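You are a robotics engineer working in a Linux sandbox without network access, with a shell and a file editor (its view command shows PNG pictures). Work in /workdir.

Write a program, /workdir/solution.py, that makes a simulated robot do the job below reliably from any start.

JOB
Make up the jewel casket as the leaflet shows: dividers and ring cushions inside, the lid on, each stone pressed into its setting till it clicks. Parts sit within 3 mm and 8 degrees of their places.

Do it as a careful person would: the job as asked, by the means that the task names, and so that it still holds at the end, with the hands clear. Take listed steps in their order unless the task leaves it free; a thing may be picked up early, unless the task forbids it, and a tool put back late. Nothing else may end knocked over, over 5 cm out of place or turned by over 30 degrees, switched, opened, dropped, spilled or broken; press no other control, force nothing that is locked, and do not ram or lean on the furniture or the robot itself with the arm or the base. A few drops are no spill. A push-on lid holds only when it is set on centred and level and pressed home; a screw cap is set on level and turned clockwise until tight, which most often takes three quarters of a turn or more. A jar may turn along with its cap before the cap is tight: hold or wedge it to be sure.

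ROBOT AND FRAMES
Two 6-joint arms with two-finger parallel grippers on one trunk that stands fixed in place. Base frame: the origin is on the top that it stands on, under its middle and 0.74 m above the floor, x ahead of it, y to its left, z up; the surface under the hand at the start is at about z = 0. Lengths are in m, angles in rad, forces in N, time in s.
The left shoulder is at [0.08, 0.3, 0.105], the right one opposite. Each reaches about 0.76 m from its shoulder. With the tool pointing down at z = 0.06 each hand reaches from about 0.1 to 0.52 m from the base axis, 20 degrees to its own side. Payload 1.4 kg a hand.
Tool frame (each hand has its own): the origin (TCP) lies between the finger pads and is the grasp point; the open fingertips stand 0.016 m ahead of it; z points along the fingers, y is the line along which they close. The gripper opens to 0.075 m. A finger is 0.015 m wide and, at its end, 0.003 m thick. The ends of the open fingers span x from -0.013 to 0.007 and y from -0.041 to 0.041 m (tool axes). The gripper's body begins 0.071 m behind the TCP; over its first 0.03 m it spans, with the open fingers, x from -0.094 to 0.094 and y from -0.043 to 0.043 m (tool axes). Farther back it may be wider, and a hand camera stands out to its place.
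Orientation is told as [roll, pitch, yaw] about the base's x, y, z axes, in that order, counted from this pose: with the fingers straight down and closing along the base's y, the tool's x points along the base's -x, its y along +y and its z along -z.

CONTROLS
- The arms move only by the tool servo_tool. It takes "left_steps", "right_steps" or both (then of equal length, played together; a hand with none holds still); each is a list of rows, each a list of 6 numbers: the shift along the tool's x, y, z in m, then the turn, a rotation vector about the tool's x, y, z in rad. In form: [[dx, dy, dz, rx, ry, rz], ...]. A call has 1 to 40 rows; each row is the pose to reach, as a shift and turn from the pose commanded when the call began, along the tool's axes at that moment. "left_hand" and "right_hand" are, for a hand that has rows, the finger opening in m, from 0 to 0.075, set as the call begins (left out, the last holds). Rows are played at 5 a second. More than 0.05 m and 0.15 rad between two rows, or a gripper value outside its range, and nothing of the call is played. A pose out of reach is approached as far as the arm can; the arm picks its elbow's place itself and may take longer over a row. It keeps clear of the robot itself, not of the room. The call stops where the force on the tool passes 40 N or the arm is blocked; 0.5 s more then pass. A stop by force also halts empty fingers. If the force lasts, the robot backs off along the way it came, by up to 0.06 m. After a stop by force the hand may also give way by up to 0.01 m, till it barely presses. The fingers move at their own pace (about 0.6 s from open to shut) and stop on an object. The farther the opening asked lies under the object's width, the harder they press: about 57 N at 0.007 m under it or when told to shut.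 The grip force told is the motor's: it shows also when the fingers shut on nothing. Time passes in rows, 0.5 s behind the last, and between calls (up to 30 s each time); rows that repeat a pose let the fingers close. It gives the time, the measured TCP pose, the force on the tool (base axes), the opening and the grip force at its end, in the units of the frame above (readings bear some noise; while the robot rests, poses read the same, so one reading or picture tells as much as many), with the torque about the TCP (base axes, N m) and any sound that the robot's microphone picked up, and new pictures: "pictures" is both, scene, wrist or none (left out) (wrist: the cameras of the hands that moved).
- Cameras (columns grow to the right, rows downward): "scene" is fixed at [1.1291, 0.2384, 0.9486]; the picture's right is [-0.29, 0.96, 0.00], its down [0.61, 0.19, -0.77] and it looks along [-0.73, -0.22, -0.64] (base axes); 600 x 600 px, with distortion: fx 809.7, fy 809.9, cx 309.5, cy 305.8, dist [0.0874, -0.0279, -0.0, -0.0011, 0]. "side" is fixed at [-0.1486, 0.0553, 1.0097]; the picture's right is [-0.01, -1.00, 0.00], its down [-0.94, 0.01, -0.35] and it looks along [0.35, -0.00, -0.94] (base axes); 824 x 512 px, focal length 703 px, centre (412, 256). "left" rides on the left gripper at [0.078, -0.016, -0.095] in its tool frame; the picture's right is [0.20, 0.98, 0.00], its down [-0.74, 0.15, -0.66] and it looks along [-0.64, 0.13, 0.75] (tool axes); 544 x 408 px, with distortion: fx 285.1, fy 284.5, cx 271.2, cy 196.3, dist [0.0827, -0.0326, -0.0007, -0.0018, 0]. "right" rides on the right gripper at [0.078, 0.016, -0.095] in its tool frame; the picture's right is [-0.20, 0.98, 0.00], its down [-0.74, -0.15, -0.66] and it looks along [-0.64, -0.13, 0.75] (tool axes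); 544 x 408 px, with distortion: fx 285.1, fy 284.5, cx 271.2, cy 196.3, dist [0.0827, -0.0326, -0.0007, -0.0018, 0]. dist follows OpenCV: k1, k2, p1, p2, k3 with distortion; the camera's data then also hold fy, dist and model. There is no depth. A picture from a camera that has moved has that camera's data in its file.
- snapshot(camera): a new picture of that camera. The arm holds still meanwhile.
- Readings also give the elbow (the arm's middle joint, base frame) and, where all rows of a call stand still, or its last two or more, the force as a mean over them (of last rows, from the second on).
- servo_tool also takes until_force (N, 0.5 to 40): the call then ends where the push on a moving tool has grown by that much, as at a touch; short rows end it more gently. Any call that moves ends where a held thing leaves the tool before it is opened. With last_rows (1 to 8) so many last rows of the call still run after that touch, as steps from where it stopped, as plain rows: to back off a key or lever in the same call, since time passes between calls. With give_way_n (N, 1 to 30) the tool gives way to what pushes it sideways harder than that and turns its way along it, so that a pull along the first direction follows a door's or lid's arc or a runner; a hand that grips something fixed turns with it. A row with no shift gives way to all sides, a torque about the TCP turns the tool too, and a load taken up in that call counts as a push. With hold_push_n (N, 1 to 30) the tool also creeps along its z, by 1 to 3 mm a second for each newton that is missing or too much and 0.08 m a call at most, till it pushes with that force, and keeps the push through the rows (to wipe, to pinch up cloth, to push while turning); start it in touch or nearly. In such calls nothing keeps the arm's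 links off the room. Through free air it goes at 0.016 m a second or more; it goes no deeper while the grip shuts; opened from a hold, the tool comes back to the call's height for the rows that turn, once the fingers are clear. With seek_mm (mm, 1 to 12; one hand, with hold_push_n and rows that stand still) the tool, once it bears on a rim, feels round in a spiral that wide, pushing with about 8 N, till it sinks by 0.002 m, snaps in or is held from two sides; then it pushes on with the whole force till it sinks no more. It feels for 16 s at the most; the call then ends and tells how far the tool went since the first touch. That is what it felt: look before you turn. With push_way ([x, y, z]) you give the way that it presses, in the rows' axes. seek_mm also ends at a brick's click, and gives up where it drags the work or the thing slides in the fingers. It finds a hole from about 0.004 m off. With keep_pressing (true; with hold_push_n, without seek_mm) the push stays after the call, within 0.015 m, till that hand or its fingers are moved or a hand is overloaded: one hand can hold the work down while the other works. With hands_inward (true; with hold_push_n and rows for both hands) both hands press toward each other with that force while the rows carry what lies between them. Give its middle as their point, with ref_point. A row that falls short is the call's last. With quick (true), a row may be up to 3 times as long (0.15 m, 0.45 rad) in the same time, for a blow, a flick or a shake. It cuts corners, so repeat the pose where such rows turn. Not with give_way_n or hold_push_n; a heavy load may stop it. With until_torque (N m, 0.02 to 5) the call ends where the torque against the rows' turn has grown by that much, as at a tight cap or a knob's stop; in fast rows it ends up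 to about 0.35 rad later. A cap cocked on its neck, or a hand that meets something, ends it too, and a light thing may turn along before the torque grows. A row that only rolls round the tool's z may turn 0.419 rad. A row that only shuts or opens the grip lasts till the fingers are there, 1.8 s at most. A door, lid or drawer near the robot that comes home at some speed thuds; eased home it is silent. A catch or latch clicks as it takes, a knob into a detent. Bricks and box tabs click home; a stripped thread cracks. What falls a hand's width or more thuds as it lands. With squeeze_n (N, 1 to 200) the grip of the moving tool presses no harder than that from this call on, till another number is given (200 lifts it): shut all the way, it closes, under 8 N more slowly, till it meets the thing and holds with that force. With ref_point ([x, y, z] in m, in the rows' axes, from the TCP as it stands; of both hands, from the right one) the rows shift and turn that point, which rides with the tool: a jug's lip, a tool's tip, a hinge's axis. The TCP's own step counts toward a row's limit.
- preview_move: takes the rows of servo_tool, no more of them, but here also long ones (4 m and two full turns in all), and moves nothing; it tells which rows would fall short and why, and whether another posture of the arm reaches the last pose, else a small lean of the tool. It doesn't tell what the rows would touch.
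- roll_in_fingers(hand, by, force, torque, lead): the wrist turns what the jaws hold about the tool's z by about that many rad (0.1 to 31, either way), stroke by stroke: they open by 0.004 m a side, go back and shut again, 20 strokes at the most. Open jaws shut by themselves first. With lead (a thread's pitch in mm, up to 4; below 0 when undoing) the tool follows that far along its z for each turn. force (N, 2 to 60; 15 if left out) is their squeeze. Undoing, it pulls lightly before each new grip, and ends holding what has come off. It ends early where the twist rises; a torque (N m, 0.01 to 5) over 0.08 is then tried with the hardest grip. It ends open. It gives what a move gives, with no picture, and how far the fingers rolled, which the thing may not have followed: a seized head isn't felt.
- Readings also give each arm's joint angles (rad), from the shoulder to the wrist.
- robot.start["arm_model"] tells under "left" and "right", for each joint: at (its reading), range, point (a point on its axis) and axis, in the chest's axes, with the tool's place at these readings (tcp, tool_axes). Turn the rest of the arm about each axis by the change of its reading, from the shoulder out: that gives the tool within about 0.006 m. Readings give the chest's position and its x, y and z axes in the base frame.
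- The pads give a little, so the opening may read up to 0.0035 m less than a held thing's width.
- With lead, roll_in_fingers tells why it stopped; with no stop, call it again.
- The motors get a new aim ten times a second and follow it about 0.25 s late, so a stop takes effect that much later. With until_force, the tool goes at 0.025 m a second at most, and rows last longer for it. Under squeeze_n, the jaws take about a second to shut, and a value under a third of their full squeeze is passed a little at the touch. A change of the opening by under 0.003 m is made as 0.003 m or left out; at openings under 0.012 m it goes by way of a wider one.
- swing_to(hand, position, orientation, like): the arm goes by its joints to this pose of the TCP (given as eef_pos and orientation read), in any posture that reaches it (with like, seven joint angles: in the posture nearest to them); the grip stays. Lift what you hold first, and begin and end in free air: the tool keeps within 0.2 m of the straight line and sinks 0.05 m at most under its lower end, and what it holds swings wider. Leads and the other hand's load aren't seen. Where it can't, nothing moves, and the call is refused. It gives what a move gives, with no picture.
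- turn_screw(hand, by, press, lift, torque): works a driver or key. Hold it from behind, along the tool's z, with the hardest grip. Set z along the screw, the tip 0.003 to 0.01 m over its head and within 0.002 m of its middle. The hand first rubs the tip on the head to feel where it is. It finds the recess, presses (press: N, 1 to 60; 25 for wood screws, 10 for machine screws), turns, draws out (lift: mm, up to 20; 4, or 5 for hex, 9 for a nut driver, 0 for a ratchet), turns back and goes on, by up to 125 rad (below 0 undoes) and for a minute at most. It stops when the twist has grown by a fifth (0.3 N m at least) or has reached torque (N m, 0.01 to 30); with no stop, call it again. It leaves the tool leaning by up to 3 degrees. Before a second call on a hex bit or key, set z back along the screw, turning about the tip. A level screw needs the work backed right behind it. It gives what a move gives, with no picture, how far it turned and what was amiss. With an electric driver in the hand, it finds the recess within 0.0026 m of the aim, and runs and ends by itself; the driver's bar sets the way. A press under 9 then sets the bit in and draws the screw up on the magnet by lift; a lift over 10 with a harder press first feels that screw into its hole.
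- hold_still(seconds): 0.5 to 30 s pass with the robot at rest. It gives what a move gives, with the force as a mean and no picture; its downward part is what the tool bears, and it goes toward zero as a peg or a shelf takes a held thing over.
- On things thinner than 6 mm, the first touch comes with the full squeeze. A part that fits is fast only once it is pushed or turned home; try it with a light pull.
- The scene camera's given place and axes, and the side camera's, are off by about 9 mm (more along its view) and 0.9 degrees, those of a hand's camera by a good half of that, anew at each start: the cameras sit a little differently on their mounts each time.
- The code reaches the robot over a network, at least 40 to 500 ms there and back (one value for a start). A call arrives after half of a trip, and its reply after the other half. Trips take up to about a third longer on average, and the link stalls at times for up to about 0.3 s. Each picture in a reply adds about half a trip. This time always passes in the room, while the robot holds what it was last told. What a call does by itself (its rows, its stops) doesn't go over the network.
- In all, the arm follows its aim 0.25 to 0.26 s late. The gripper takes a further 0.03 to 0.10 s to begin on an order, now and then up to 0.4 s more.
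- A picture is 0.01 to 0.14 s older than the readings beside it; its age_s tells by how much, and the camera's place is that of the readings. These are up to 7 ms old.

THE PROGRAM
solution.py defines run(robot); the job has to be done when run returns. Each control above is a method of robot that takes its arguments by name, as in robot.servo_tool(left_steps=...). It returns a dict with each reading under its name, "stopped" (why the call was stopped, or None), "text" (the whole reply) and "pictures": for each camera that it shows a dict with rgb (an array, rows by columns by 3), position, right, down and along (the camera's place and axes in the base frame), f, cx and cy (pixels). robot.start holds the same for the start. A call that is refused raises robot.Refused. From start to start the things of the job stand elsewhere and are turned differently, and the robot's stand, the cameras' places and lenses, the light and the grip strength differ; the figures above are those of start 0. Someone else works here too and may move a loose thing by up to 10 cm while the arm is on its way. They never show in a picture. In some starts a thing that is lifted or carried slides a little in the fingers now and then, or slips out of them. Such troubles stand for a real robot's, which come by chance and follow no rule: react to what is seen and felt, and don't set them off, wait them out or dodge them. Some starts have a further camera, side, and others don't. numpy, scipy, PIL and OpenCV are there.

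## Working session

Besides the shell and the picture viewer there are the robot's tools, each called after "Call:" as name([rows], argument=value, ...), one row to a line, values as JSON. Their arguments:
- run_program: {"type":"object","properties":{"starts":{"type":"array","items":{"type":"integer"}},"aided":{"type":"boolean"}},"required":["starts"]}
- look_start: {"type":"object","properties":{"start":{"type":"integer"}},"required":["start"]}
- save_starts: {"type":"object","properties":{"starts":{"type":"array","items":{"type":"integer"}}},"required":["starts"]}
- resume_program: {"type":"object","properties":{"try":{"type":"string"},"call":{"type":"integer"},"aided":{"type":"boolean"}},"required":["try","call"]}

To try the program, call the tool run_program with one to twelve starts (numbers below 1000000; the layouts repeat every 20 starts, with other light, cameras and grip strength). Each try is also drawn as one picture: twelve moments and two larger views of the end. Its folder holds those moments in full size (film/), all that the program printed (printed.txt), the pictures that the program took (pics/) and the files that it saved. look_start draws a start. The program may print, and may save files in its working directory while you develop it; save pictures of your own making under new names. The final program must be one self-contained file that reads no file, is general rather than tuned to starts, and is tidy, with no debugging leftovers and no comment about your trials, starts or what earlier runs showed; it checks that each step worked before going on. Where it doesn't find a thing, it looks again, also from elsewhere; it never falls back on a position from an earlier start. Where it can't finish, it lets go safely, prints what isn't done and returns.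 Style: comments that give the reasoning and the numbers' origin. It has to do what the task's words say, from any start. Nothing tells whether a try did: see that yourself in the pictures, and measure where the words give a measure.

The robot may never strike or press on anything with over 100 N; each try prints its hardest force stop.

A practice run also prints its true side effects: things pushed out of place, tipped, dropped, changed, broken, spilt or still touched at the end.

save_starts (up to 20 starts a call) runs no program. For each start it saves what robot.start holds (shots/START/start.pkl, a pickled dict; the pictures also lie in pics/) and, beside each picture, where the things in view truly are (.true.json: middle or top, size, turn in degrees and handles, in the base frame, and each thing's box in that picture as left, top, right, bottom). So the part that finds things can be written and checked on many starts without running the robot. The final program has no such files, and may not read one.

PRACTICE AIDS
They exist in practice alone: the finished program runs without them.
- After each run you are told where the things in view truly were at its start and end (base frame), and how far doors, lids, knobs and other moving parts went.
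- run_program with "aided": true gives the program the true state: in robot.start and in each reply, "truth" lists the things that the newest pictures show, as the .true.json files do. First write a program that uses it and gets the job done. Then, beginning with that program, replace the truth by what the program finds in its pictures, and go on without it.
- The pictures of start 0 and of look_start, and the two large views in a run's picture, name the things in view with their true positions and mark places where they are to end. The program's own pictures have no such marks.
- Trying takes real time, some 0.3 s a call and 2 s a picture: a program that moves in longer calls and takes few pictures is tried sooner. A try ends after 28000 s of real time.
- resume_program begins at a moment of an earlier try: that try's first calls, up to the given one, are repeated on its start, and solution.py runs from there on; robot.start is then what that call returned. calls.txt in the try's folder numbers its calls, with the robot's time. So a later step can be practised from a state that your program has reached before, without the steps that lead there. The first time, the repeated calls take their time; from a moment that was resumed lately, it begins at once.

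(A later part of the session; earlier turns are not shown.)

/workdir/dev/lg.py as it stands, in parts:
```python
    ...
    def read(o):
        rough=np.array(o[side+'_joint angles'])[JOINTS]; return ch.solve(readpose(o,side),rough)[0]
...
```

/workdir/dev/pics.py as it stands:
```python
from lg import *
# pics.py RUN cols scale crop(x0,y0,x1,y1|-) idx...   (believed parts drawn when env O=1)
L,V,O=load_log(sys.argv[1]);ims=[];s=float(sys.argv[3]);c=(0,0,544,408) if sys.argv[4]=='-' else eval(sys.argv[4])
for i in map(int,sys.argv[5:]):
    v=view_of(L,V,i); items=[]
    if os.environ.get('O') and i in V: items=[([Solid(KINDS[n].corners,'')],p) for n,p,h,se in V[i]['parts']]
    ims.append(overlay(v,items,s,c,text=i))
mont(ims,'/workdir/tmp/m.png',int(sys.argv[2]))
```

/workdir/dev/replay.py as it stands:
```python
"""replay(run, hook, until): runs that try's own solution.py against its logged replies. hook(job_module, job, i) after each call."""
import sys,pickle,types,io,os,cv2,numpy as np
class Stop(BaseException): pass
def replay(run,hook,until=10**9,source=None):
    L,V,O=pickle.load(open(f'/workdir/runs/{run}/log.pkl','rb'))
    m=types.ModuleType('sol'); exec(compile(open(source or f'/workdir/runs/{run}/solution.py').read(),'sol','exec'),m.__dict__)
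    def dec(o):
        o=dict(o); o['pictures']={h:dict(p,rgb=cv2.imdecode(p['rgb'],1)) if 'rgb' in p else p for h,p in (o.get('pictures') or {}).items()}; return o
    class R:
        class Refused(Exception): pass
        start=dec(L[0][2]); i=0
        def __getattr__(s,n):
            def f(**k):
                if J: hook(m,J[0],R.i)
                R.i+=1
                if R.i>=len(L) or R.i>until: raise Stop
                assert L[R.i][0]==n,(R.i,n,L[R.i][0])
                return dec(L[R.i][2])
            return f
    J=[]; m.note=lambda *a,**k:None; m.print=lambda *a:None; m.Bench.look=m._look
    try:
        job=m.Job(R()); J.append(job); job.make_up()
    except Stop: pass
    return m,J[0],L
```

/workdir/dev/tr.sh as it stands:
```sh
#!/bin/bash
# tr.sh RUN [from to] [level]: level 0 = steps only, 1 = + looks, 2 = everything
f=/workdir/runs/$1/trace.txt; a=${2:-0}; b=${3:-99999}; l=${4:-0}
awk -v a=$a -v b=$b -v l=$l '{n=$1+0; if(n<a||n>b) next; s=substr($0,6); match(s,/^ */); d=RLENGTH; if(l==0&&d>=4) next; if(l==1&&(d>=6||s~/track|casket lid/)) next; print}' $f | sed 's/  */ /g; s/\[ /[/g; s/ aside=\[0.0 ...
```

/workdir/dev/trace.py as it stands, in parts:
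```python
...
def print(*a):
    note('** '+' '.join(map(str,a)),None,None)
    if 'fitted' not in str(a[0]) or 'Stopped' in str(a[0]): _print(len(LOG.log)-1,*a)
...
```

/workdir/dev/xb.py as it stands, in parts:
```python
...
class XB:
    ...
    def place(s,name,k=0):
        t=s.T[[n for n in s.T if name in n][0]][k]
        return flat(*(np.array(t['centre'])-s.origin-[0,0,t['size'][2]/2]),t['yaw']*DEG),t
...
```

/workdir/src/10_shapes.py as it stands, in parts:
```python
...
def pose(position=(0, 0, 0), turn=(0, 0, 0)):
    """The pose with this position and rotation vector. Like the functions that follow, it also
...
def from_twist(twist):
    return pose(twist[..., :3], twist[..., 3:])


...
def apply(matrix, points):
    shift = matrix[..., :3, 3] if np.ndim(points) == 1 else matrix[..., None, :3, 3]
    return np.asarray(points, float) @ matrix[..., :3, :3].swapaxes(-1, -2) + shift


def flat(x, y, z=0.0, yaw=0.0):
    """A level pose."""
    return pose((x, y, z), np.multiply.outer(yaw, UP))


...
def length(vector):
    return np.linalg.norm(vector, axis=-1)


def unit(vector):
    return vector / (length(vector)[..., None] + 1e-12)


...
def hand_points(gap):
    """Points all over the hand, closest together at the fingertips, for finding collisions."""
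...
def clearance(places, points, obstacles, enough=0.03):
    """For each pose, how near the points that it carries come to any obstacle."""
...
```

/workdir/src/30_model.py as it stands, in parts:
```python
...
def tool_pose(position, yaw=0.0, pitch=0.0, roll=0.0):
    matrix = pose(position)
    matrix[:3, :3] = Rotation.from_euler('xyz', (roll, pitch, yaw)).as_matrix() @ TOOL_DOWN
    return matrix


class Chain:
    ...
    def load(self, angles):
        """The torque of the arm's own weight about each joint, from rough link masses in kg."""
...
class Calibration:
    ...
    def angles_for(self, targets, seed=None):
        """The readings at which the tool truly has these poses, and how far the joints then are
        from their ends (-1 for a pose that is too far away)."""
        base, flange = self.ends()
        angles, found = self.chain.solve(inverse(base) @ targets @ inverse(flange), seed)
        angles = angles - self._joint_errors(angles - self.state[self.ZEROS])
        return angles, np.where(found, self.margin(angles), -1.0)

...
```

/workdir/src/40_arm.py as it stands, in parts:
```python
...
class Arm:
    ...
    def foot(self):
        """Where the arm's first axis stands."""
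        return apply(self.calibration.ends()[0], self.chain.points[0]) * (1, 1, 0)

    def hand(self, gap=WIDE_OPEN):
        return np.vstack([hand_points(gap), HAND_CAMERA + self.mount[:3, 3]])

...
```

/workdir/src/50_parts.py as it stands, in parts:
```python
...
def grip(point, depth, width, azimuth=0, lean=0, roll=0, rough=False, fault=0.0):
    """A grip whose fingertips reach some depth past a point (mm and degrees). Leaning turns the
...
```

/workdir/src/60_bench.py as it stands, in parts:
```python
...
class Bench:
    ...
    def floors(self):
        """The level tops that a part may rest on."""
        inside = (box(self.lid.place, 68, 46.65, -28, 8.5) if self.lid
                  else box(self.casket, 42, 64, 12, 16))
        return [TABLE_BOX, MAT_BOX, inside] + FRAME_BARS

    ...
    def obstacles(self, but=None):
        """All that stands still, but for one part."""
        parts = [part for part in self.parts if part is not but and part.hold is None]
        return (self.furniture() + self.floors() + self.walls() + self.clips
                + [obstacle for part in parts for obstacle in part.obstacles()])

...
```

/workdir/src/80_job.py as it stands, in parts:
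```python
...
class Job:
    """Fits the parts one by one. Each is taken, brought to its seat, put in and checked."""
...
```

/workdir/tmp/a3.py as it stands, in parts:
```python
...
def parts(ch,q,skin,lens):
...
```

```bash
cd /workdir; bash dev/tr.sh 024_start125 560 935 1 | cut -c1-175 | head -120
```

```text
 561 !! heard=snap
 561 in r d[0.4 -0.1 -1.0] r[-0.1 -0.4 0.0] at[-29 -50 68]
 567 done est[-29.2 -50.1 56.2] y90 t0 true[-29 -50 56] y100 t0 miss=0.4
 567 ** turquoise: fitted
 567 take kind=turquoise at=[-139.9 -256.9 7.0]
 567 pick r d[110.6 211.6 45.5] r[-16.9 -7.2 44.8] at[-29 -50 96] est[-139.9 -256.9 7.0] y0 t0 true[-139 -257 7] y74 t0 score=2.47 lean=18 gap=21.0
 570 short text=row 5 (row 5: the arm would meet the robot's body; short by 0.009 m and 0.0 rad)
 572 locate kind=turquoise planes=[36] cost=9 margin=26 tilt=0
 572 pick r d[7.8 4.0 24.9] r[-15.3 -4.5 30.7] at[-132 -261 73] est[-139.4 -257.1 7.0] y29 t0 true[-139 -257 7] y74 t0 score=-0.96 lean=36 gap=21.0
 577 locate kind=turquoise planes=[36, 31] cost=12 margin=56 tilt=0
 577 pick r d[-1.0 -4.6 -3.6] r[24.1 2.0 -15.2] at[-139 -264 47] est[-139.1 -256.3 7.1] y29 t0 true[-139 -257 7] y74 t0 score=2.54 lean=12 gap=21.0
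 582 locate kind=turquoise planes=[36, 31, 35] cost=40 margin=41 tilt=0
 582 pick r d[0.4 3.4 1.3] r[-10.5 24.4 -71.0] at[-139 -259 51] est[-139.3 -257.6 7.2] y59 t0 true[-139 -257 7] y74 t0 score=-0.91 lean=22 gap=21.0
 587 wider share=0.4 wider=0.4
 587 locate kind=turquoise planes=[36, 31, 35, 36] cost=67 margin=46 tilt=0
 587 pick r d[0.8 -0.8 -0.0] r[0.1 -0.1 -0.7] at[-138 -262 51] est[-138.7 -256.2 8.6] y60 t0 true[-139 -257 7] y74 t0 score=-0.85 lean=22 gap=21.0
 605 ** turquoise: the fingers came down on something
 609 take kind=turquoise at=[-138.7 -256.2 8.6]
 609 pick r d[56.1 -45.2 63.6] r[-4.6 17.2 -29.8] at[-84 -308 115] est[-138.7 -256.2 8.6] y60 t0 true[-139 -257 7] y74 t0 score=-1.3 lean=28 gap=21.0
 611 short text=row 5 (row 5: the arm would meet the robot's body; short by 0.006 m and 0.0 rad)
 613 locate kind=turquoise planes=[36] cost=10 margin=35 tilt=0
 613 pick r d[4.6 2.6 22.1] r[1.5 0.3 29.5] at[-135 -259 72] est[-139.3 -257.2 7.0] y30 t0 true[-139 -257 7] y74 t0 score=2.44 lean=18 gap=21.0
 618 locate kind=turquoise planes=[36, 36] cost=31 margin=32 tilt=0
 618 pick r d[2.4 1.7 0.6] r[0.2 -0.1 1.2] at[-137 -260 51] est[-139.5 -257.1 7.0] y29 t0 true[-139 -257 7] y74 t0 score=2.51 lean=18 gap=21.0
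 619 short text=row 2 (row 2: the arm would meet the robot's body; short by 0.006 m and 0.0 rad)
 623 ** turquoise: the fingers came down on something
 627 take kind=turquoise at=[-139.5 -257.1 7.0]
 627 pick r d[54.8 -49.8 64.5] r[-1.4 -1.0 0.5] at[-85 -311 115] est[-139.5 -257.1 7.0] y29 t0 true[-139 -257 7] y74 t0 score=0.51 lean=18 gap=21.0
 629 short text=row 5 (row 5: the arm would meet the robot's body; short by 0.01 m and 0.0 rad)
 631 locate kind=turquoise planes=[36] cost=12 margin=24 tilt=0
 631 pick r d[8.6 -1.0 22.1] r[1.8 0.4 28.6] at[-131 -262 72] est[-139.3 -257.0 7.0] y2 t0 true[-139 -257 7] y74 t0 score=0.47 lean=18 gap=21.0
 636 locate kind=turquoise planes=[36, 36] cost=34 margin=29 tilt=0
 636 pick r d[1.2 -0.8 -1.8] r[6.1 0.2 -12.2] at[-138 -261 49] est[-139.4 -257.1 7.0] y28 t0 true[-139 -257 7] y74 t0 score=0.62 lean=12 gap=21.0
 643 ** turquoise: the fingers came down on something
 647 take kind=turquoise at=[-139.4 -257.1 7.0]
 647 pick r d[58.3 -45.1 65.4] r[-0.8 0.1 0.8] at[-80 -305 116] est[-139.4 -257.1 7.0] y28 t0 true[-139 -257 7] y74 t0 score=-1.36 lean=12 gap=21.0
 649 short text=row 5 (row 5: the arm would meet the robot's body; short by 0.008 m and 0.0 rad)
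 651 locate kind=turquoise planes=[36] cost=12 margin=38 tilt=0
 651 pick r d[9.1 0.3 22.2] r[2.4 0.3 30.1] at[-130 -261 73] est[-139.4 -257.1 7.0] y31 t0 true[-139 -257 7] y74 t0 score=-1.54 lean=18 gap=21.0
 656 locate kind=turquoise planes=[36, 32] cost=26 margin=36 tilt=0
 656 pick r d[-0.2 1.6 2.2] r[0.3 -0.5 -0.0] at[-140 -260 53] est[-139.5 -257.1 7.0] y0 t0 true[-139 -257 7] y74 t0 score=-1.47 lean=18 gap=21.0
 657 short text=row 3 (row 3: the arm would meet the robot's body; short by 0.005 m and 0.0 rad)
 661 ** turquoise: the fingers came down on something
 665 take kind=turquoise at=[-139.5 -257.1 7.0]
 665 pick r d[55.9 -49.6 65.6] r[-0.2 -1.0 0.1] at[-84 -311 116] est[-139.5 -257.1 7.0] y0 t0 true[-139 -257 7] y74 t0 score=-3.47 lean=18 gap=21.0
 667 short text=row 5 (row 5: the arm would meet the robot's body; short by 0.008 m and 0.0 rad)
 669 locate kind=turquoise planes=[36] cost=11 margin=37 tilt=0
 669 pick r d[6.7 -0.6 22.1] r[2.1 0.3 30.6] at[-133 -262 73] est[-139.3 -257.0 7.0] y29 t0 true[-139 -257 7] y74 t0 score=-3.56 lean=18 gap=21.0
 674 locate kind=turquoise planes=[36, 36] cost=33 margin=30 tilt=0
 674 pick r d[2.6 1.6 0.3] r[-0.0 -0.6 -1.0] at[-137 -260 51] est[-139.5 -257.0 7.0] y0 t0 true[-139 -257 7] y74 t0 score=-3.47 lean=18 gap=21.0
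 675 short text=row 2 (row 2: the arm would meet the robot's body; short by 0.006 m and 0.0 rad)
 676 short text=row 1 (row 1: the arm would meet the robot's body; short by 0.003 m and 0.0 rad)
 678 short text=row 1 (row 1: the arm would meet the robot's body; short by 0.004 m and 0.017 rad)
 679 short text=row 1 (row 1: the arm would meet the robot's body; short by 0.004 m and 0.017 rad)
 679 ** turquoise: the fingers came down on something
 683 take kind=turquoise at=[-139.5 -257.0 7.0]
 683 pick r d[53.7 -50.5 65.5] r[-0.5 0.2 -0.4] at[-86 -312 116] est[-139.5 -257.0 7.0] y0 t0 true[-139 -257 7] y74 t0 score=-5.47 lean=18 gap=21.0
 685 short text=row 5 (row 5: the arm would meet the robot's body; short by 0.007 m and 0.0 rad)
 687 locate kind=turquoise planes=[36] cost=9 margin=36 tilt=0
 687 pick r d[6.0 4.6 24.7] r[-15.9 -4.1 30.1] at[-133 -260 72] est[-139.3 -257.0 7.0] y30 t0 true[-139 -257 7] y74 t0 score=-6.96 lean=36 gap=21.0
 692 locate kind=turquoise planes=[36, 30] cost=12 margin=57 tilt=0
 692 pick r d[0.4 -2.7 0.4] r[11.9 43.5 -78.6] at[-139 -264 50] est[-139.1 -256.3 7.1] y29 t0 true[-139 -257 7] y74 t0 score=-2.96 lean=22 gap=21.0
 697 wider share=0.35 wider=0.36
 697 locate kind=turquoise planes=[36, 30, 36] cost=31 margin=59 tilt=0
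 700 short text=row 5 (row 5: the arm would meet the robot's body; short by 0.005 m and 0.0 rad)
 702 locate kind=turquoise planes=[36, 30, 36, 36] cost=43 margin=51 tilt=0
 702 pick r d[5.9 2.0 22.7] r[-9.8 28.7 -57.1] at[-133 -260 72] est[-139.2 -257.0 7.4] y2 t0 true[-139 -257 7] y74 t0 score=-3.04 lean=22 gap=21.0
 707 wider share=0.43 wider=0.42
 707 locate kind=turquoise planes=[30, 36, 36, 36] cost=54 margin=65 tilt=0
 710 short text=row 5 (row 5: the arm would meet the robot's body; short by 0.008 m and 0.0 rad)
 712 locate kind=turquoise planes=[36, 36, 36, 36] cost=65 margin=52 tilt=0
 712 pick r d[5.4 1.1 22.4] r[14.2 -29.0 85.1] at[-132 -260 72] est[-139.2 -256.8 7.5] y29 t0 true[-139 -257 7] y74 t0 score=-1.04 lean=22 gap=21.0
 717 locate kind=turquoise planes=[36, 36, 36, 36] cost=97 margin=47 tilt=0
 717 pick r d[0.1 -2.1 0.3] r[-0.3 -0.4 -1.7] at[-137 -263 51] est[-139.7 -256.3 8.7] y30 t0 true[-139 -257 7] y74 t0 score=-0.9 lean=22 gap=21.0
 718 short text=row 1 (row 1: the arm would meet the robot's body; short by 0.005 m and 0.0 rad)
 729 ** turquoise: the fingers came down on something
 730 short text=row 1 (row 1: the arm would meet the robot's body; short by 0.003 m and 0.017 rad)
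 732 take kind=turquoise at=[-139.7 -256.3 8.7]
 732 pick r d[60.0 -46.1 62.2] r[-2.8 -61.6 162.9] at[-81 -309 113] est[-139.7 -256.3 8.7] y30 t0 true[-139 -257 7] y74 t0 score=-1.28 lean=28 gap=21.0
 734 short text=row 5 (row 5: the arm would meet the robot's body; short by 0.008 m and 0.0 rad)
 736 locate kind=turquoise planes=[36] cost=9 margin=37 tilt=0
 739 short text=row 5 (row 5: the arm would meet the robot's body; short by 0.013 m and 0.0 rad)
 741 locate kind=turquoise planes=[36, 36] cost=17 margin=45 tilt=0
 741 pick r d[8.6 -4.5 22.0] r[7.1 2.2 16.2] at[-130 -264 73] est[-139.2 -257.0 7.0] y29 t0 true[-139 -257 7] y74 t0 score=-5.42 lean=12 gap=21.0
 746 locate kind=turquoise planes=[36, 36, 36] cost=47 margin=21 tilt=0
 746 pick r d[2.8 4.4 -1.0] r[-5.7 -1.1 8.6] at[-136 -258 49] est[-139.2 -257.6 7.0] y4 t0 true[-139 -257 7] y74 t0 score=-5.47 lean=18 gap=21.0
 760 ** turquoise: the fingers came down on something
 761 short text=row 1 (row 1: the arm would meet the robot's body; short by 0.005 m and 0.017 rad)
 764 take kind=turquoise at=[-139.2 -257.6 7.0]
 764 pick r d[53.1 -49.9 65.9] r[-0.1 -0.3 -0.3] at[-86 -312 116] est[-139.2 -257.6 7.0] y4 t0 true[-139 -257 7] y74 t0 score=-7.45 lean=18 gap=21.0
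 766 short text=row 5 (row 5: the arm would meet the robot's body; short by 0.009 m and 0.0 rad)
 768 locate kind=turquoise planes=[36] cost=10 margin=40 tilt=0
 768 pick r d[6.9 -1.7 21.6] r[2.2 0.5 30.0] at[-132 -263 72] est[-139.3 -257.2 7.0] y30 t0 true[-139 -257 7] y74 t0 score=-7.56 lean=18 gap=21.0
 773 locate kind=turquoise planes=[36, 36] cost=31 margin=30 tilt=0
 773 pick r d[0.9 0.2 0.7] r[0.0 -0.1 -0.6] at[-139 -261 51] est[-139.5 -257.1 7.0] y0 t0 true[-139 -257 7] y74 t0 score=-7.47 lean=18 gap=21.0
 774 short text=row 2 (row 2: the arm would meet the robot's body; short by 0.004 m and 0.0 rad)
 783 short text=row 1 (row 1: the arm would meet the robot's body; short by 0.003 m and 0.0 rad)
 784 short text=row 1 (row 1: the arm would meet the robot's body; short by 0.004 m and 0.0 rad)
 784 ** turquoise: the fingers came down on something
 788 take kind=turquoise at=[-139.5 -257.1 7.0]
 788 pick r d[54.4 -47.7 66.4] r[-0.8 -0.0 0.2] at[-85 -309 117] est[-139.5 -257.1 7.0] y0 t0 true[-139 -257 7] y74 t0 score=-9.47 lean=18 gap=21.0
 790 short text=row 5 (row 5: the arm would meet the robot's body; short by 0.009 m and 0.0 rad)
 792 locate kind=turquoise planes=[36] cost=9 margin=38 tilt=0
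 792 pick r d[5.6 2.5 24.2] r[-15.7 -4.4 30.5] at[-134 -262 72] est[-139.2 -257.2 7.0] y30 t0 true[-139 -257 7] y74 t0 score=-10.97 lean=36 gap=21.0
 797 locate kind=turquoise planes=[36, 29] cost=13 margin=57 tilt=0
 797 pick r d[0.2 -2.9 -1.0] r[11.4 44.0 -79.1] at[-139 -264 48] est[-139.1 -256.4 7.1] y30 t0 true[-139 -257 7] y74 t0 score=-2.98 lean=22 gap=21.0
 802 wider share=0.43 wider=0.43
 802 locate kind=turquoise planes=[36, 29, 36] cost=41 margin=58 tilt=0
 805 short text=row 5 (row 5: the arm would meet the robot's body; short by 0.011 m and 0.0 rad)
 807 locate kind=turquoise planes=[36, 29, 36, 36] cost=49 margin=53 tilt=0
 807 pick r d[10.2 0.4 22.1] r[-8.9 29.2 -55.1] at[-129 -261 72] est[-139.3 -256.8 7.3] y30 t0 true[-139 -257 7] y74 t0 score=-2.95 lean=22 gap=21.0
 812 wider share=0.44 wider=0.44
 812 locate kind=turquoise planes=[29, 36, 36, 36] cost=71 margin=53 tilt=0
 815 short text=row 5 (row 5: the arm would meet the robot's body; short by 0.008 m and 0.0 rad)
 817 locate kind=turquoise planes=[36, 36, 36, 36] cost=82 margin=36 tilt=0
 817 pick r d[8.5 1.0 22.4] r[-9.1 28.7 -54.7] at[-131 -261 72] est[-139.3 -256.9 7.6] y30 t0 true[-139 -257 7] y74 t0 score=-2.95 lean=22 gap=21.0
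 822 wider share=0.38 wider=0.39
 822 locate kind=turquoise planes=[36, 36, 36, 36] cost=80 margin=39 tilt=0
 822 pick r d[-0.7 -0.1 -0.5] r[0.2 -0.2 2.1] at[-139 -261 50] est[-138.2 -256.4 7.9] y28 t0 true[-139 -257 7] y74 t0 score=-2.9 lean=22 gap=21.0
 832 ** turquoise: the fingers came down on something
```

```bash
cd /workdir; cat > tmp/r1.py <<'EOF'
import sys,pickle,itertools; sys.path.insert(0,'/workdir/dev')
import numpy as np
from replay import replay
np.set_printoptions(suppress=True,linewidth=200,precision=1)
m,job,L=replay('024_start125',lambda *a:None,until=582)
b=job.bench; arm=b.arms[0]; part=job.last
print(part.middle*1e3, arm.foot*1e3, arm.calibration.state[:12])
pickle.dump(dict(state=arm.calibration.state,base=arm.calibration.base,mount=arm.mount,parts=[(p.kind.name,p.place,p.seat) for p in b.parts],leaflet=b.leaflet,lid=b.lid.place),open('tmp/s125.pkl','wb'))
MM,DEG=m.MM,m.DEG
obs=b.obstacles(part)
def room(tools,gap):
    a,mg=arm.calibration.angles_for(tools)
    r=arm.chain.room(a,m.hand_points(gap),arm.stated_lens)
    return r,mg
k=part.kind
poses,widths,_,faults=(np.array(c) for c in zip(*k.grips))
tools=(part.place@k.turns[:,None]@poses[None]).reshape(-1,4,4)
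ok=tools[:,2,2]<-np.cos(43*DEG); tools=tools[ok]
r,mg=room(tools,0.021); cl=m.clearance(tools,arm.hand(0.021),obs)
good=(mg>0.025)&(cl>0.8*MM)
for i in np.argsort(-np.where(good,r,-1))[:8]:
    print('grip room %.1f mg %.3f cl %.1f'%(r[i]*1e3,mg[i],cl[i]*1e3),'x',tools[i][:3,0].round(2).tolist(),'z',tools[i][:3,2].round(2).tolist())
# rakes
C=[]
for yaw in range(0,360,10):
  for side in (-1,1):
    for pitch in range(-36,37,9):
      for roll in (0,8,16,24,32):
        t=m.tool_pose((0,0,0),yaw*DEG,pitch*DEG)@m.pose(turn=(side*roll*DEG,0,0))
        tip=m.apply(t,(0.001,side*0.0375,m.FINGERTIP))
        way=m.unit(-side*t[:3,1]*(1,1,0))
        t=m.pose(part.middle-way*0.011-(0,0,0.002)-tip)@t
        C.append((t,way,yaw,side,pitch,roll))
T=np.array([c[0] for c in C]); W=np.array([c[1] for c in C])
r,mg=room(T,0.075); cl=m.clearance(T,arm.hand(0.075),obs)
E=m.pose(W*0.03)@T
r2,mg2=room(E,0.075); cl2=m.clearance(E,arm.hand(0.075),obs)
pc=m.clearance(m.pose(W*0.03)@part.place,k.corners,[o for o in obs if o.top>0.003])
good=(mg>0.025)&(cl>0.8*MM)&(mg2>0.025)&(cl2>0.8*MM)&(pc>0)&(T[:,2,2]<-np.cos(43*DEG))
for i in np.argsort(-np.where(good,np.minimum(r,r2),-1))[:12]:
    print('rake room %.1f %.1f mg %.3f cl %.1f %.1f pc %.1f'%(r[i]*1e3,r2[i]*1e3,mg[i],cl[i]*1e3,cl2[i]*1e3,pc[i]*1e3),W[i].round(2).tolist(),C[i][2:])
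for d in [(0,-10),(0,-20),(0,-30),(0,-40),(5,0),(5,-20),(0,20),(0,40)]:
    tt=m.pose((d[0]*MM,d[1]*MM,0))@tools
    r,mg=room(tt,0.021); cl=m.clearance(tt,arm.hand(0.021),obs); good=(mg>0.025)&(cl>0.8*MM)
    print(d,'best room %.1f'%(np.where(good,r,-1).max()*1e3))
EOF
time python3 tmp/r1.py
```

```text
[-139.3 -257.6    7.2] [-208.8 -202.8    0.0] [-0.0 -0.0 -0.0 -0.0 -0.0 -0.0  0.0  0.0  0.0 -0.0 -0.0 -0.0]
grip room 4.0 mg 0.352 cl 0.9 x [0.02, 0.81, 0.59] z [0.02, 0.59, -0.81]
grip room 1.2 mg 0.383 cl 1.0 x [-1.0, 0.03, 0.0] z [0.01, 0.37, -0.93]
grip room -1.3 mg 0.281 cl 1.0 x [0.88, 0.48, -0.0] z [-0.18, 0.33, -0.93]
grip room -8.9 mg 0.244 cl 1.2 x [-0.5, -0.81, -0.31] z [-0.02, 0.37, -0.93]
grip room -9.9 mg 0.287 cl 1.5 x [-0.69, -0.66, -0.31] z [0.08, 0.36, -0.93]
grip room -10.9 mg 0.264 cl 1.0 x [0.97, 0.23, -0.0] z [-0.09, 0.36, -0.93]
grip room -10.9 mg 0.410 cl 1.8 x [-0.97, -0.23, 0.0] z [-0.05, 0.2, -0.98]
grip room -11.8 mg 0.421 cl 1.4 x [-0.23, 0.97, -0.0] z [-0.0, -0.0, -1.0]
rake room -44.7 -37.7 mg 0.035 cl -44.3 -44.3 pc 8.0 [0.0, 1.0, 0.0] (0, -1, -36, 0)
rake room -40.0 -43.1 mg 0.075 cl -47.6 -49.2 pc 10.4 [-0.08, 1.0, 0.0] (0, -1, -36, 8)
rake room -31.8 -38.2 mg 0.102 cl -33.0 -44.7 pc 13.0 [-0.17, 0.99, 0.0] (0, -1, -36, 16)
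rake room -40.1 -33.3 mg 0.108 cl -33.3 -39.7 pc 15.6 [-0.25, 0.97, 0.0] (0, -1, -36, 24)
rake room -43.7 -43.0 mg 0.093 cl -30.9 -46.8 pc 18.1 [-0.34, 0.94, 0.0] (0, -1, -36, 32)
rake room -40.0 -40.3 mg 0.268 cl -46.7 -46.7 pc 8.0 [0.0, 1.0, 0.0] (0, -1, -27, 0)
rake room -35.7 -36.7 mg 0.233 cl -44.4 -48.0 pc 9.9 [-0.06, 1.0, 0.0] (0, -1, -27, 8)
rake room -35.7 -32.3 mg 0.207 cl -35.3 -41.2 pc 11.8 [-0.13, 0.99, 0.0] (0, -1, -27, 16)
rake room -43.6 -36.4 mg 0.180 cl -39.2 -39.0 pc 13.9 [-0.2, 0.98, 0.0] (0, -1, -27, 24)
rake room -39.9 -44.0 mg 0.144 cl -28.8 -49.3 pc 16.2 [-0.27, 0.96, 0.0] (0, -1, -27, 32)
rake room -37.2 -38.2 mg 0.297 cl -45.9 -47.5 pc 8.0 [0.0, 1.0, 0.0] (0, -1, -18, 0)
rake room -31.9 -32.7 mg 0.333 cl -38.8 -40.3 pc 9.3 [-0.04, 1.0, 0.0] (0, -1, -18, 8)
(0, -10) best room 7.6
(0, -20) best room 12.4
(0, -30) best room 12.5
(0, -40) best room 14.7
(5, 0) best room -1000.0
(5, -20) best room 3.7
(0, 20) best room 3.4
(0, 40) best room -9.1
real	0m37.166s
user	0m39.411s
sys	0m0.869s
```

```bash
cd /workdir; cat > tmp/s125.py <<'EOF'
import sys,pickle,itertools,types; sys.path.insert(0,'/workdir/dev')
import numpy as np, cv2, glob
np.set_printoptions(suppress=True,linewidth=200,precision=2)
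src=''.join(open(f).read() for f in sorted(glob.glob('/workdir/src/[0-9]*.py')))
m=types.ModuleType('sol'); m.note=lambda *a,**k:None; exec(compile(src,'sol','exec'),m.__dict__)
L,V,O=pickle.load(open('/workdir/runs/024_start125/log.pkl','rb'))
def dec(o):
    o=dict(o); o['pictures']={h:dict(p,rgb=cv2.imdecode(p['rgb'],1)) if 'rgb' in p else p for h,p in (o.get('pictures') or {}).items()}; return o
class R: start=dec(L[0][2])
job=m.Job(R()); b=job.bench; arm=b.arms[0]
S=pickle.load(open('/workdir/tmp/s125.pkl','rb'))
arm.calibration.state=S['state']; arm.calibration.base=S['base']; arm.mount=S['mount']; b.leaflet=S['leaflet']
b.arms[1].calibration.base=arm.calibration.base@m.from_twist(S['state'][:6])
kinds={k.name:k for k in m.KIT}
for n,p,s in S['parts']:
    q=(m.Lump if n not in('lid','long divider','short divider') else m.Panel)(kinds[n],p); q.seat=s; b.parts.append(q)
    if n=='lid': b.lid=q
part=min(b.parts,key=lambda p:m.length(p.middle-(-.139,-.257,.007))); part.place=m.flat(-.1393,-.257,0)
MM,DEG=m.MM,m.DEG
def room(tools,gap):
    a,mg=arm.calibration.angles_for(tools)
    return arm.chain.room(a,m.hand_points(gap),arm.stated_lens),mg
EOF
cat > tmp/r2.py <<'EOF'
exec(open('/workdir/tmp/s125.py').read())
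obs=b.obstacles(part); rng=np.random.default_rng(0)
N=30000
P=np.c_[rng.uniform(0,360,N),rng.uniform(-43,43,N),rng.uniform(-30,30,N),rng.uniform(-2,2,N),rng.uniform(0,2,N)]
T=np.array([part.place@m.grip((0,0,7),d,14,az,le,ro).pose@m.pose((0,s*MM,0)) for az,le,ro,s,d in P])
ok=(T[:,2,2]<-np.cos(43*DEG))&(T[:,:3,2]@m.unit(part.middle-arm.foot)<-0.1); T,P=T[ok],P[ok]
cl=m.clearance(T,arm.hand(0.021),obs); ok=cl>0.3*MM; T,P,cl=T[ok],P[ok],cl[ok]
r,mg=room(T,0.021); good=mg>0.025
for lo,hi in ((0,5),(5,13),(13,23),(23,30)):
  print('roll',lo,hi)
  g=good&(abs(P[:,2])>=lo)&(abs(P[:,2])<hi)
  for i in np.argsort(-np.where(g,r,-1))[:5]:
    print('  room %.1f mg %.3f cl %.1f'%(r[i]*1e3,mg[i],cl[i]*1e3),P[i].round(1),'x',T[i][:3,0],'z',T[i][:3,2])
EOF
time python3 tmp/r2.py
```

```text
roll 0 5
  room 6.7 mg 0.367 cl 0.5 [272.1  30.4  -2.3   0.4   0.8] x [-0.03  0.86  0.51] z [-0.06  0.5  -0.86]
  room 6.2 mg 0.380 cl 0.3 [276.   28.5  -0.1   0.6   1. ] x [-0.09  0.87  0.48] z [-0.05  0.47 -0.88]
  room 6.2 mg 0.414 cl 0.4 [273.6  19.7  -3.3   0.5   2. ] x [-0.06  0.94  0.34] z [-0.08  0.33 -0.94]
  room 5.8 mg 0.405 cl 0.6 [278.4  21.4  -0.8   0.4   0.1] x [-0.14  0.92  0.37] z [-0.07  0.36 -0.93]
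  room 5.7 mg 0.383 cl 0.8 [278.4  27.3   1.    0.3   0.1] x [-0.13  0.88  0.46] z [-0.05  0.46 -0.89]
roll 5 13
  room 7.7 mg 0.365 cl 0.5 [261.6  22.8 -11.5  -0.8   0. ] x [0.13 0.91 0.39] z [-0.14  0.4  -0.9 ]
  room 7.0 mg 0.386 cl 0.6 [263.4  20.9  -8.5  -0.6   0.7] x [0.11 0.93 0.36] z [-0.11  0.37 -0.92]
  room 7.0 mg 0.322 cl 0.8 [263.5  35.5 -10.7  -1.2   1.3] x [0.09 0.81 0.58] z [-0.12  0.59 -0.8 ]
  room 6.9 mg 0.337 cl 0.5 [263.   31.  -12.3  -1.4   1.8] x [0.1  0.85 0.51] z [-0.15  0.53 -0.84]
  room 6.6 mg 0.368 cl 0.9 [263.6  28.   -7.5  -0.9   1.3] x [0.1  0.88 0.47] z [-0.08  0.48 -0.88]
roll 13 23
  room 12.9 mg 0.355 cl 0.4 [ 1.9 12.3 22.2 -0.7  0.5] x [-0.98 -0.03  0.21] z [-0.21  0.37 -0.9 ]
  room 12.8 mg 0.366 cl 0.7 [ 1.   9.  21.9  0.1  0.7] x [-0.99 -0.02  0.16] z [-0.15  0.37 -0.92]
  room 12.5 mg 0.357 cl 0.8 [359.4  12.5  22.2   1.9   1.1] x [-0.98  0.01  0.22] z [-0.2   0.38 -0.9 ]
  room 12.0 mg 0.362 cl 1.1 [357.6  12.7  21.1  -0.7   0.1] x [-0.97  0.04  0.22] z [-0.19  0.37 -0.91]
  room 9.3 mg 0.375 cl 0.5 [ 2.6  7.5 20.7  0.2  1.2] x [-0.99 -0.04  0.13] z [-0.14  0.35 -0.93]
roll 23 30
  room 12.8 mg 0.347 cl 0.8 [ 0.2 10.2 24.6  1.2  0.5] x [-0.98 -0.    0.18] z [-0.16  0.42 -0.89]
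  room 12.7 mg 0.352 cl 0.4 [358.9   7.8  25.8   0.3   1.3] x [-0.99  0.02  0.14] z [-0.11  0.44 -0.89]
  room 11.2 mg 0.359 cl 1.0 [355.4  11.3  23.    0.4   0.4] x [-0.98  0.08  0.2 ] z [-0.15  0.4  -0.9 ]
  room 8.4 mg 0.365 cl 1.0 [356.4   2.7  25.1  -1.    0.2] x [-1.    0.06  0.05] z [-0.02  0.43 -0.9 ]
  room 6.7 mg 0.366 cl 1.3 [359.6   2.7  24.   -0.3   0.6] x [-1.    0.01  0.05] z [-0.04  0.41 -0.91]
real	0m5.024s
user	0m4.863s
sys	0m0.345s
```

```bash
cd /workdir; bash dev/tr.sh 024_start125 583 606 2 | cut -c1-170; bash dev/tr.sh 024_start125 745 761 2 | cut -c1-170|tail -16; bash dev/tr.sh 024_start125 823 833 2 | cut -c1-170; python3 dev/pics.py 024_start125 2 1 - 572 577 582 587
```

```text
 587 wider share=0.4 wider=0.4
 587 track r d[0.1 -0.3 -0.1] r[-0.1 0.0 -0.0] at[-138 -262 51] n=41 share=0.4
 587 locate kind=turquoise planes=[36, 31, 35, 36] cost=67 margin=46 tilt=0
 587 pick r d[0.8 -0.8 -0.0] r[0.1 -0.1 -0.7] at[-138 -262 51] est[-138.7 -256.2 8.6] y60 t0 true[-139 -257 7] y74 t0 score=-0.85 lean=22 gap=21.0
 589 lower r d[-0.2 -0.6 8.3] r[-0.0 0.0 -0.1] F[-0.7 0.3 0.9] sunk=2.7
 590 lower r d[-0.1 -1.1 5.9] r[-0.0 0.1 -0.0] F[0.3 -0.3 -0.7] sunk=2.4
 591 lower r d[-0.4 1.5 3.0] r[0.1 0.2 0.2] F[-0.6 -0.9 -0.2] sunk=2.9
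 592 lower r d[0.1 0.6 2.1] r[-0.1 -0.1 0.4] F[-0.1 -0.1 0.6] sunk=0.8
 593 lower r d[-0.2 0.4 1.9] r[0.0 -0.0 0.0] F[0.1 -0.6 2.0] sunk=0.2
 594 lower r d[-0.5 0.1 1.4] r[0.1 0.1 -0.2] F[0.1 -0.3 1.8] sunk=0.5
 595 lower r d[-0.6 -0.1 1.4] r[0.2 0.1 -0.2] F[-0.9 1.2 4.5] sunk=0.0
 596 lower r d[-0.4 -0.0 1.3] r[0.1 0.2 -0.3] F[-1.5 -0.9 5.1] sunk=0.1
 597 lower r d[-0.1 -0.3 1.0] r[-0.3 0.2 0.1] F[-0.9 -3.3 6.8] sunk=0.3
 598 lower r d[-0.4 -0.1 1.1] r[0.0 0.1 0.1] F[-0.7 -0.8 6.0] sunk=-0.2
 599 lower r d[-0.3 -0.1 1.1] r[0.1 0.2 0.2] F[-0.8 -1.5 5.9] sunk=-0.2
 601 lower r d[0.2 -0.1 1.8] r[-0.1 -0.2 -0.1] F[0.4 -0.2 4.1] sunk=0.3
 602 lower r d[0.3 -0.1 1.8] r[-0.1 -0.2 -0.1] F[0.1 -0.4 4.2] sunk=-0.0
 603 lower r d[0.4 -0.1 1.8] r[0.2 0.2 -0.3] F[-0.6 -0.9 5.4] sunk=-0.0
 604 lower r d[0.5 -0.5 1.7] r[-0.1 -0.0 -0.1] F[-0.4 -1.7 7.0] sunk=0.0
 605 lower r d[0.5 -0.5 1.6] r[-0.2 -0.1 -0.1] F[0.2 -1.9 9.4] sunk=0.1
 605 ** turquoise: the fingers came down on something
 746 pick r d[2.8 4.4 -1.0] r[-5.7 -1.1 8.6] at[-136 -258 49] est[-139.2 -257.6 7.0] y4 t0 true[-139 -257 7] y74 t0 score=-5.47 lean=18 gap=21.0
 748 lower r d[-1.3 0.3 9.1] r[0.4 -0.1 -0.3] F[0.3 2.5 -0.1] sunk=3.9
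 749 lower r d[0.6 -0.8 7.3] r[-0.3 0.2 -0.2] F[-0.1 0.6 0.2] sunk=1.8
 750 lower r d[0.3 -0.6 6.5] r[-0.2 0.2 -0.2] F[0.6 -0.5 1.6] sunk=0.8
 751 lower r d[0.4 -0.6 6.4] r[-0.1 0.1 -0.1] F[0.2 -1.0 0.4] sunk=0.0
 752 lower r d[0.4 -0.6 6.4] r[-0.1 0.1 -0.1] F[0.6 -0.7 0.5] sunk=0.0
 753 lower r d[-0.1 -1.1 5.2] r[-0.2 -0.2 0.6] F[-0.5 -0.7 1.6] sunk=1.2
 754 lower r d[-0.4 -0.8 5.1] r[-0.1 -0.2 0.2] F[1.0 -0.4 0.9] sunk=0.1
 755 lower r d[-0.3 -0.1 4.6] r[0.3 0.2 -0.2] F[-0.4 0.1 -0.1] sunk=0.5
 756 lower r d[-0.7 -0.4 3.4] r[-0.0 0.1 -0.1] F[0.4 -1.1 1.9] sunk=1.2
 757 lower r d[-0.6 0.3 3.4] r[0.2 0.0 0.1] F[-0.8 0.6 1.5] sunk=0.0
 758 lower r d[-0.6 0.4 3.5] r[0.1 0.2 -0.1] F[-1.9 -0.9 0.8] sunk=-0.1
 759 lower r d[-0.8 0.2 3.1] r[-0.2 0.3 0.2] F[-1.7 -1.0 1.9] sunk=0.2
 760 lower r d[-0.9 -0.1 3.0] r[-0.0 0.2 0.0] F[0.9 1.4 0.6] sunk=0.1
 760 ** turquoise: the fingers came down on something
 761 short text=row 1 (row 1: the arm would meet the robot's body; short by 0.005 m and 0.017 rad)
 824 lower r d[-0.3 -0.0 9.5] r[-0.0 0.1 0.1] F[0.6 -0.4 -0.1] sunk=2.5
 825 lower r d[0.5 -0.4 6.8] r[-0.0 0.1 -0.1] F[-1.0 -0.1 0.8] sunk=2.7
 826 lower r d[-0.8 1.1 4.4] r[0.1 -0.1 0.1] F[-0.3 -0.5 0.2] sunk=2.4
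 827 lower r d[0.1 -0.8 3.1] r[-0.1 -0.2 -0.2] F[1.0 0.2 0.4] sunk=1.3
 828 lower r d[0.4 -0.4 2.4] r[-0.1 -0.1 -0.5] F[-1.6 -0.4 3.0] sunk=0.6
 829 lower r d[0.2 -0.1 2.4] r[-0.2 0.0 -0.0] F[-0.5 -1.2 3.6] sunk=0.0
 830 lower r d[0.1 -0.2 2.3] r[-0.0 0.1 0.0] F[-2.1 0.0 4.9] sunk=0.1
 831 lower r d[0.1 -0.2 2.1] r[-0.0 0.2 0.2] F[0.0 -0.5 6.6] sunk=0.2
 832 lower r d[-0.1 -0.1 2.1] r[-0.1 -0.0 0.1] F[1.5 -1.1 2.8] sunk=0.0
 832 ** turquoise: the fingers came down on something
```

View /workdir/tmp/m.png

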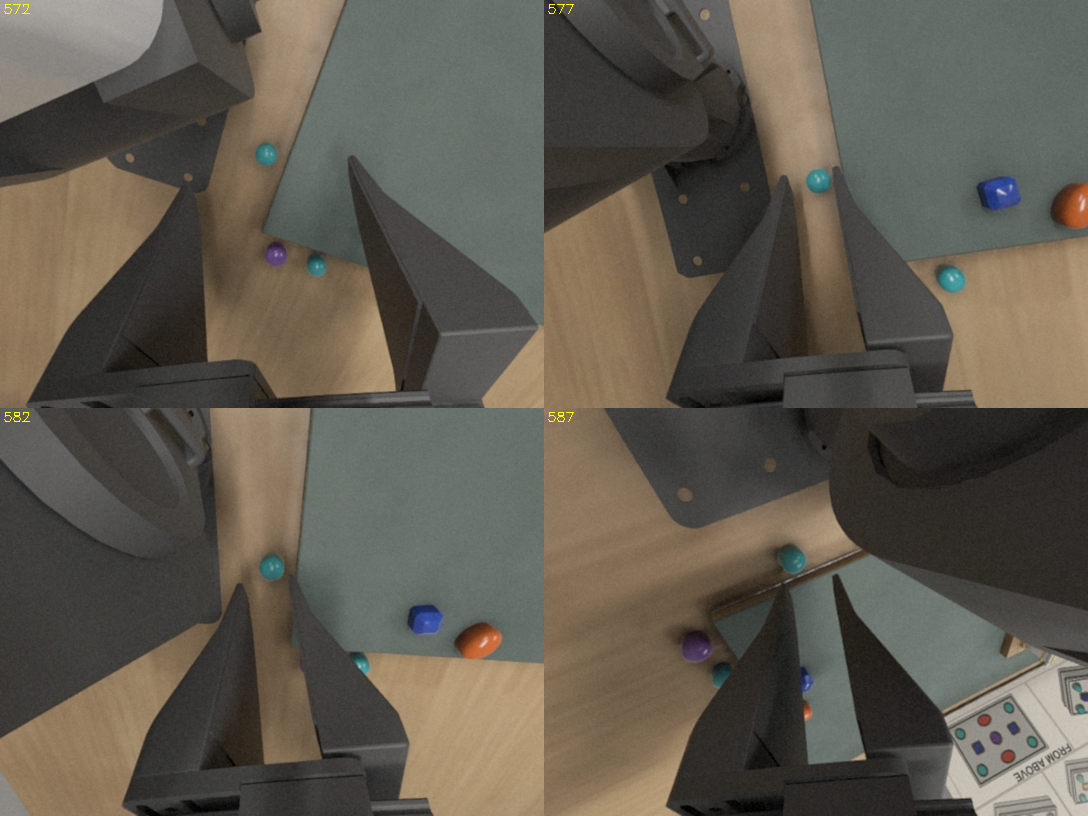

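```bash
cd /workdir; cat > dev/cals.py <<'EOF'
"""cals.py RUN... : replays up to the first stones, dumps both arms' calibrations to tmp/cal_RUN.pkl"""
import sys,pickle,os; sys.path.insert(0,'/workdir/dev')
from replay import replay
for run in sys.argv[1:]:
    f=f'/workdir/tmp/cal_{run}.pkl'
    if os.path.exists(f): continue
    try: m,job,L=replay(run,lambda *a:None,until=640)
    except Exception as e: print(run,repr(e)); continue
    b=job.bench; O=pickle.load(open(f'/workdir/runs/{run}/log.pkl','rb'))[2]
    pickle.dump(dict(O=O,arms=[dict(state=a.calibration.state,base=a.calibration.base,mount=a.mount,chain=a.chain.__dict__,lens=a.stated_lens) for a in b.arms]),open(f,'wb'))
    print(run,'ok',flush=True)
EOF
ls runs | grep -E '^02[234]' | tr '\n' ' '; R=($(ls runs | grep -E '^02[234]')); (OMP_NUM_THREADS=1 python3 dev/cals.py ${R[@]:0:12} > tmp/c1.log 2>&1 &) ; OMP_NUM_THREADS=1 timeout 560 python3 dev/cals.py ${R[@]:12} > tmp/c2.log 2>&1; cat tmp/c1.log tmp/c2.log
```

```text
022_start53 022_start54 022_start55 022_start56 022_start57 022_start58 022_start59 023_start125 023_start40 023_start41 023_start42 023_start43 023_start44 023_start46 023_start47 023_start48 024_start125 024_start49 024_start50 024_start51 024_start52 024_start60 024_start61 024_start62 022_start53 ok
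022_start54 ok
022_start55 ok
022_start56 ok
022_start57 ok
022_start58 ok
022_start59 ok
023_start125 ok
023_start40 ok
023_start41 ok
023_start42 ok
023_start43 ok
023_start44 ok
023_start46 ok
023_start47 ok
023_start48 ok
024_start125 ok
024_start49 ok
024_start50 ok
024_start51 ok
024_start52 ok
024_start60 ok
024_start61 ok
024_start62 ok
```

```bash
cd /workdir; cat > tmp/r3.py <<'EOF'
exec(open('/workdir/tmp/s125.py').read())
rng=np.random.default_rng(0)
N=40000
P=np.c_[rng.uniform(0,360,N),rng.uniform(-43,43,N),rng.uniform(-25,25,N),rng.uniform(0,1.5,N)]
T0=np.array([part.place@m.grip((0,0,7),d,14,az,le,ro).pose for az,le,ro,d in P])
ok=(T0[:,2,2]<-np.cos(43*DEG))&(T0[:,:3,2]@m.unit(part.middle-arm.foot)<-0.1); T0,P=T0[ok],P[ok]
fl=b.floors()+[o for p in b.parts if p is not part for o in p.obstacles()]
cl=m.clearance(T0,arm.hand(0.0182),fl); ok=cl>0.8*MM; T0,P,cl=T0[ok],P[ok],cl[ok]
k=part.kind
poses=np.array([g.pose for g in k.grips]); T1=(part.place@k.turns[:,None]@poses[None]).reshape(-1,4,4)
T1=T1[T1[:,2,2]<-np.cos(43*DEG)]; T1=T1[m.clearance(T1,arm.hand(0.021),fl)>0.8*MM]
for f in sorted(glob.glob('/workdir/tmp/cal_*.pkl')):
    C=pickle.load(open(f,'rb')); a=C['arms'][0]
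    arm.chain.__dict__.update(a['chain']); arm.calibration.state=a['state']; arm.mount=a['mount']; arm.stated_lens=a['lens']
    arm.calibration.base=m.pose(C['O']-O)@a['base']
    out=[]
    r,mg=room(T1,0.021); out.append('now %5.1f'%(np.where(mg>0.025,r,-1).max()*1e3))
    r,mg=room(T0,0.0182); good=mg>0.025
    for lo,hi in ((0,3),(3,13),(13,25)):
        g=good&(abs(P[:,2])>=lo)&(abs(P[:,2])<hi); i=np.argmax(np.where(g,r,-1))
        out.append('%5.1f %-22s'%(r[i]*1e3,P[i,:3].round().astype(int).tolist()))
    print(f[-15:-4],(arm.foot[:2]*1e3).round(),'zeros',(a['state'][9:12]/DEG).round(1),*out)
EOF
time python3 tmp/r3.py
```

```text
022_start53 [-194. -200.] zeros [ 1.9 -0.  -1.1] now  -2.1   1.1 [283, 6, -3]             4.5 [288, 7, -11]            9.9 [359, 11, 22]         
022_start54 [-209. -199.] zeros [-0.9  2.3  2.2] now   9.5  13.0 [275, 33, -3]           15.2 [263, 33, -12]          16.6 [359, 9, 23]          
022_start55 [-204. -204.] zeros [-0.3 -2.6  0. ] now  -1.7   0.7 [289, 12, -3]            4.3 [1, 10, 11]              8.4 [357, 14, 18]         
022_start56 [-218. -201.] zeros [-2.8  0.8  0.1] now  14.8  17.9 [271, 37, -2]           19.4 [262, 35, -12]          14.1 [359, 9, 23]          
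022_start57 [-214. -203.] zeros [-1.4 -0.2  1.5] now   8.5  10.8 [271, 37, -2]           12.4 [262, 35, -12]          13.7 [359, 9, 23]          
022_start58 [-218. -200.] zeros [-3.4 -0.7 -4.5] now  15.6  18.8 [271, 37, -2]           20.3 [266, 36, -10]          13.4 [288, 34, 15]         
022_start59 [-201. -199.] zeros [ 1.1 -0.  -3.3] now   4.9   7.5 [289, 12, -3]           10.1 [272, 14, -12]          12.2 [359, 9, 23]          
23_start125 [-209. -203.] zeros [-1.2 -0.7 -0.5] now   5.0   8.0 [275, 33, -3]           10.0 [262, 35, -12]          12.8 [359, 9, 23]          
023_start40 [-217. -203.] zeros [-3.  -1.5  0.4] now   9.0  11.1 [271, 37, -2]           12.6 [262, 35, -12]          14.0 [359, 9, 23]          
023_start41 [-200. -201.] zeros [ 1.  -0.1 -1.9] now   2.2   4.7 [283, 21, -3]            7.3 [272, 14, -12]          11.4 [359, 9, 23]          
023_start42 [-207. -203.] zeros [-1.2 -2.4 -1.1] now   1.1   3.6 [275, 33, -3]            5.4 [263, 33, -12]           9.3 [359, 11, 22]         
023_start43 [-206. -203.] zeros [-0.5 -2.9 -3.9] now   0.6   3.1 [275, 33, -3]            5.3 [272, 14, -12]           7.7 [1, 7, 23]            
023_start44 [-198. -201.] zeros [1.4 1.  0.9] now  -0.2   3.7 [283, 21, -3]            6.4 [272, 14, -12]          13.3 [359, 11, 22]         
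023_start46 [-208. -204.] zeros [-0.4 -0.3  4.2] now   1.3   4.7 [275, 33, -3]            6.6 [263, 33, -12]          13.6 [359, 11, 22]         
023_start47 [-224. -202.] zeros [-4.6 -1.5  0.8] now  14.9  17.1 [270, 40, 0]            17.5 [262, 35, -12]          14.9 [359, 9, 23]          
023_start48 [-208. -202.] zeros [-0.5 -0.1  2.6] now   2.9   6.1 [275, 33, -3]            8.0 [262, 35, -12]          13.4 [359, 11, 22]         
24_start125 [-209. -203.] zeros [-1.1 -0.7 -0.4] now   4.9   7.9 [275, 33, -3]           10.0 [262, 35, -12]          12.7 [359, 9, 23]          
024_start49 [-215. -203.] zeros [-2.2 -0.9  0.4] now   8.1  10.2 [271, 37, -2]           11.7 [262, 35, -12]          12.6 [359, 9, 23]          
024_start50 [-193. -203.] zeros [ 2.3 -0.8 -0.8] now  -4.6  -0.7 [283, 6, -3]             3.0 [288, 7, -11]            8.9 [359, 11, 22]         
024_start51 [-198. -202.] zeros [ 1.2 -0.6 -0.2] now  -0.9   1.5 [283, 21, -3]            4.9 [288, 7, -11]           11.0 [359, 11, 22]         
024_start52 [-198. -202.] zeros [ 1.3 -1.7 -2.8] now  -1.6   1.3 [289, 12, -3]            3.9 [288, 7, -11]            8.0 [359, 11, 22]         
024_start60 [-216. -203.] zeros [-2.7 -1.5  0.4] now   8.7  10.6 [271, 37, -2]           12.0 [262, 35, -12]          12.8 [359, 9, 23]          
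024_start61 [-200. -201.] zeros [ 0.9 -0.  -2. ] now   2.3   4.9 [283, 21, -3]            7.6 [272, 14, -12]          11.7 [359, 9, 23]          
024_start62 [-207. -203.] zeros [-0.9 -2.4 -1.2] now   0.5   3.1 [275, 33, -3]            5.0 [263, 33, -12]           9.1 [359, 11, 22]         
real	0m29.468s
user	0m25.211s
sys	0m4.390s
```

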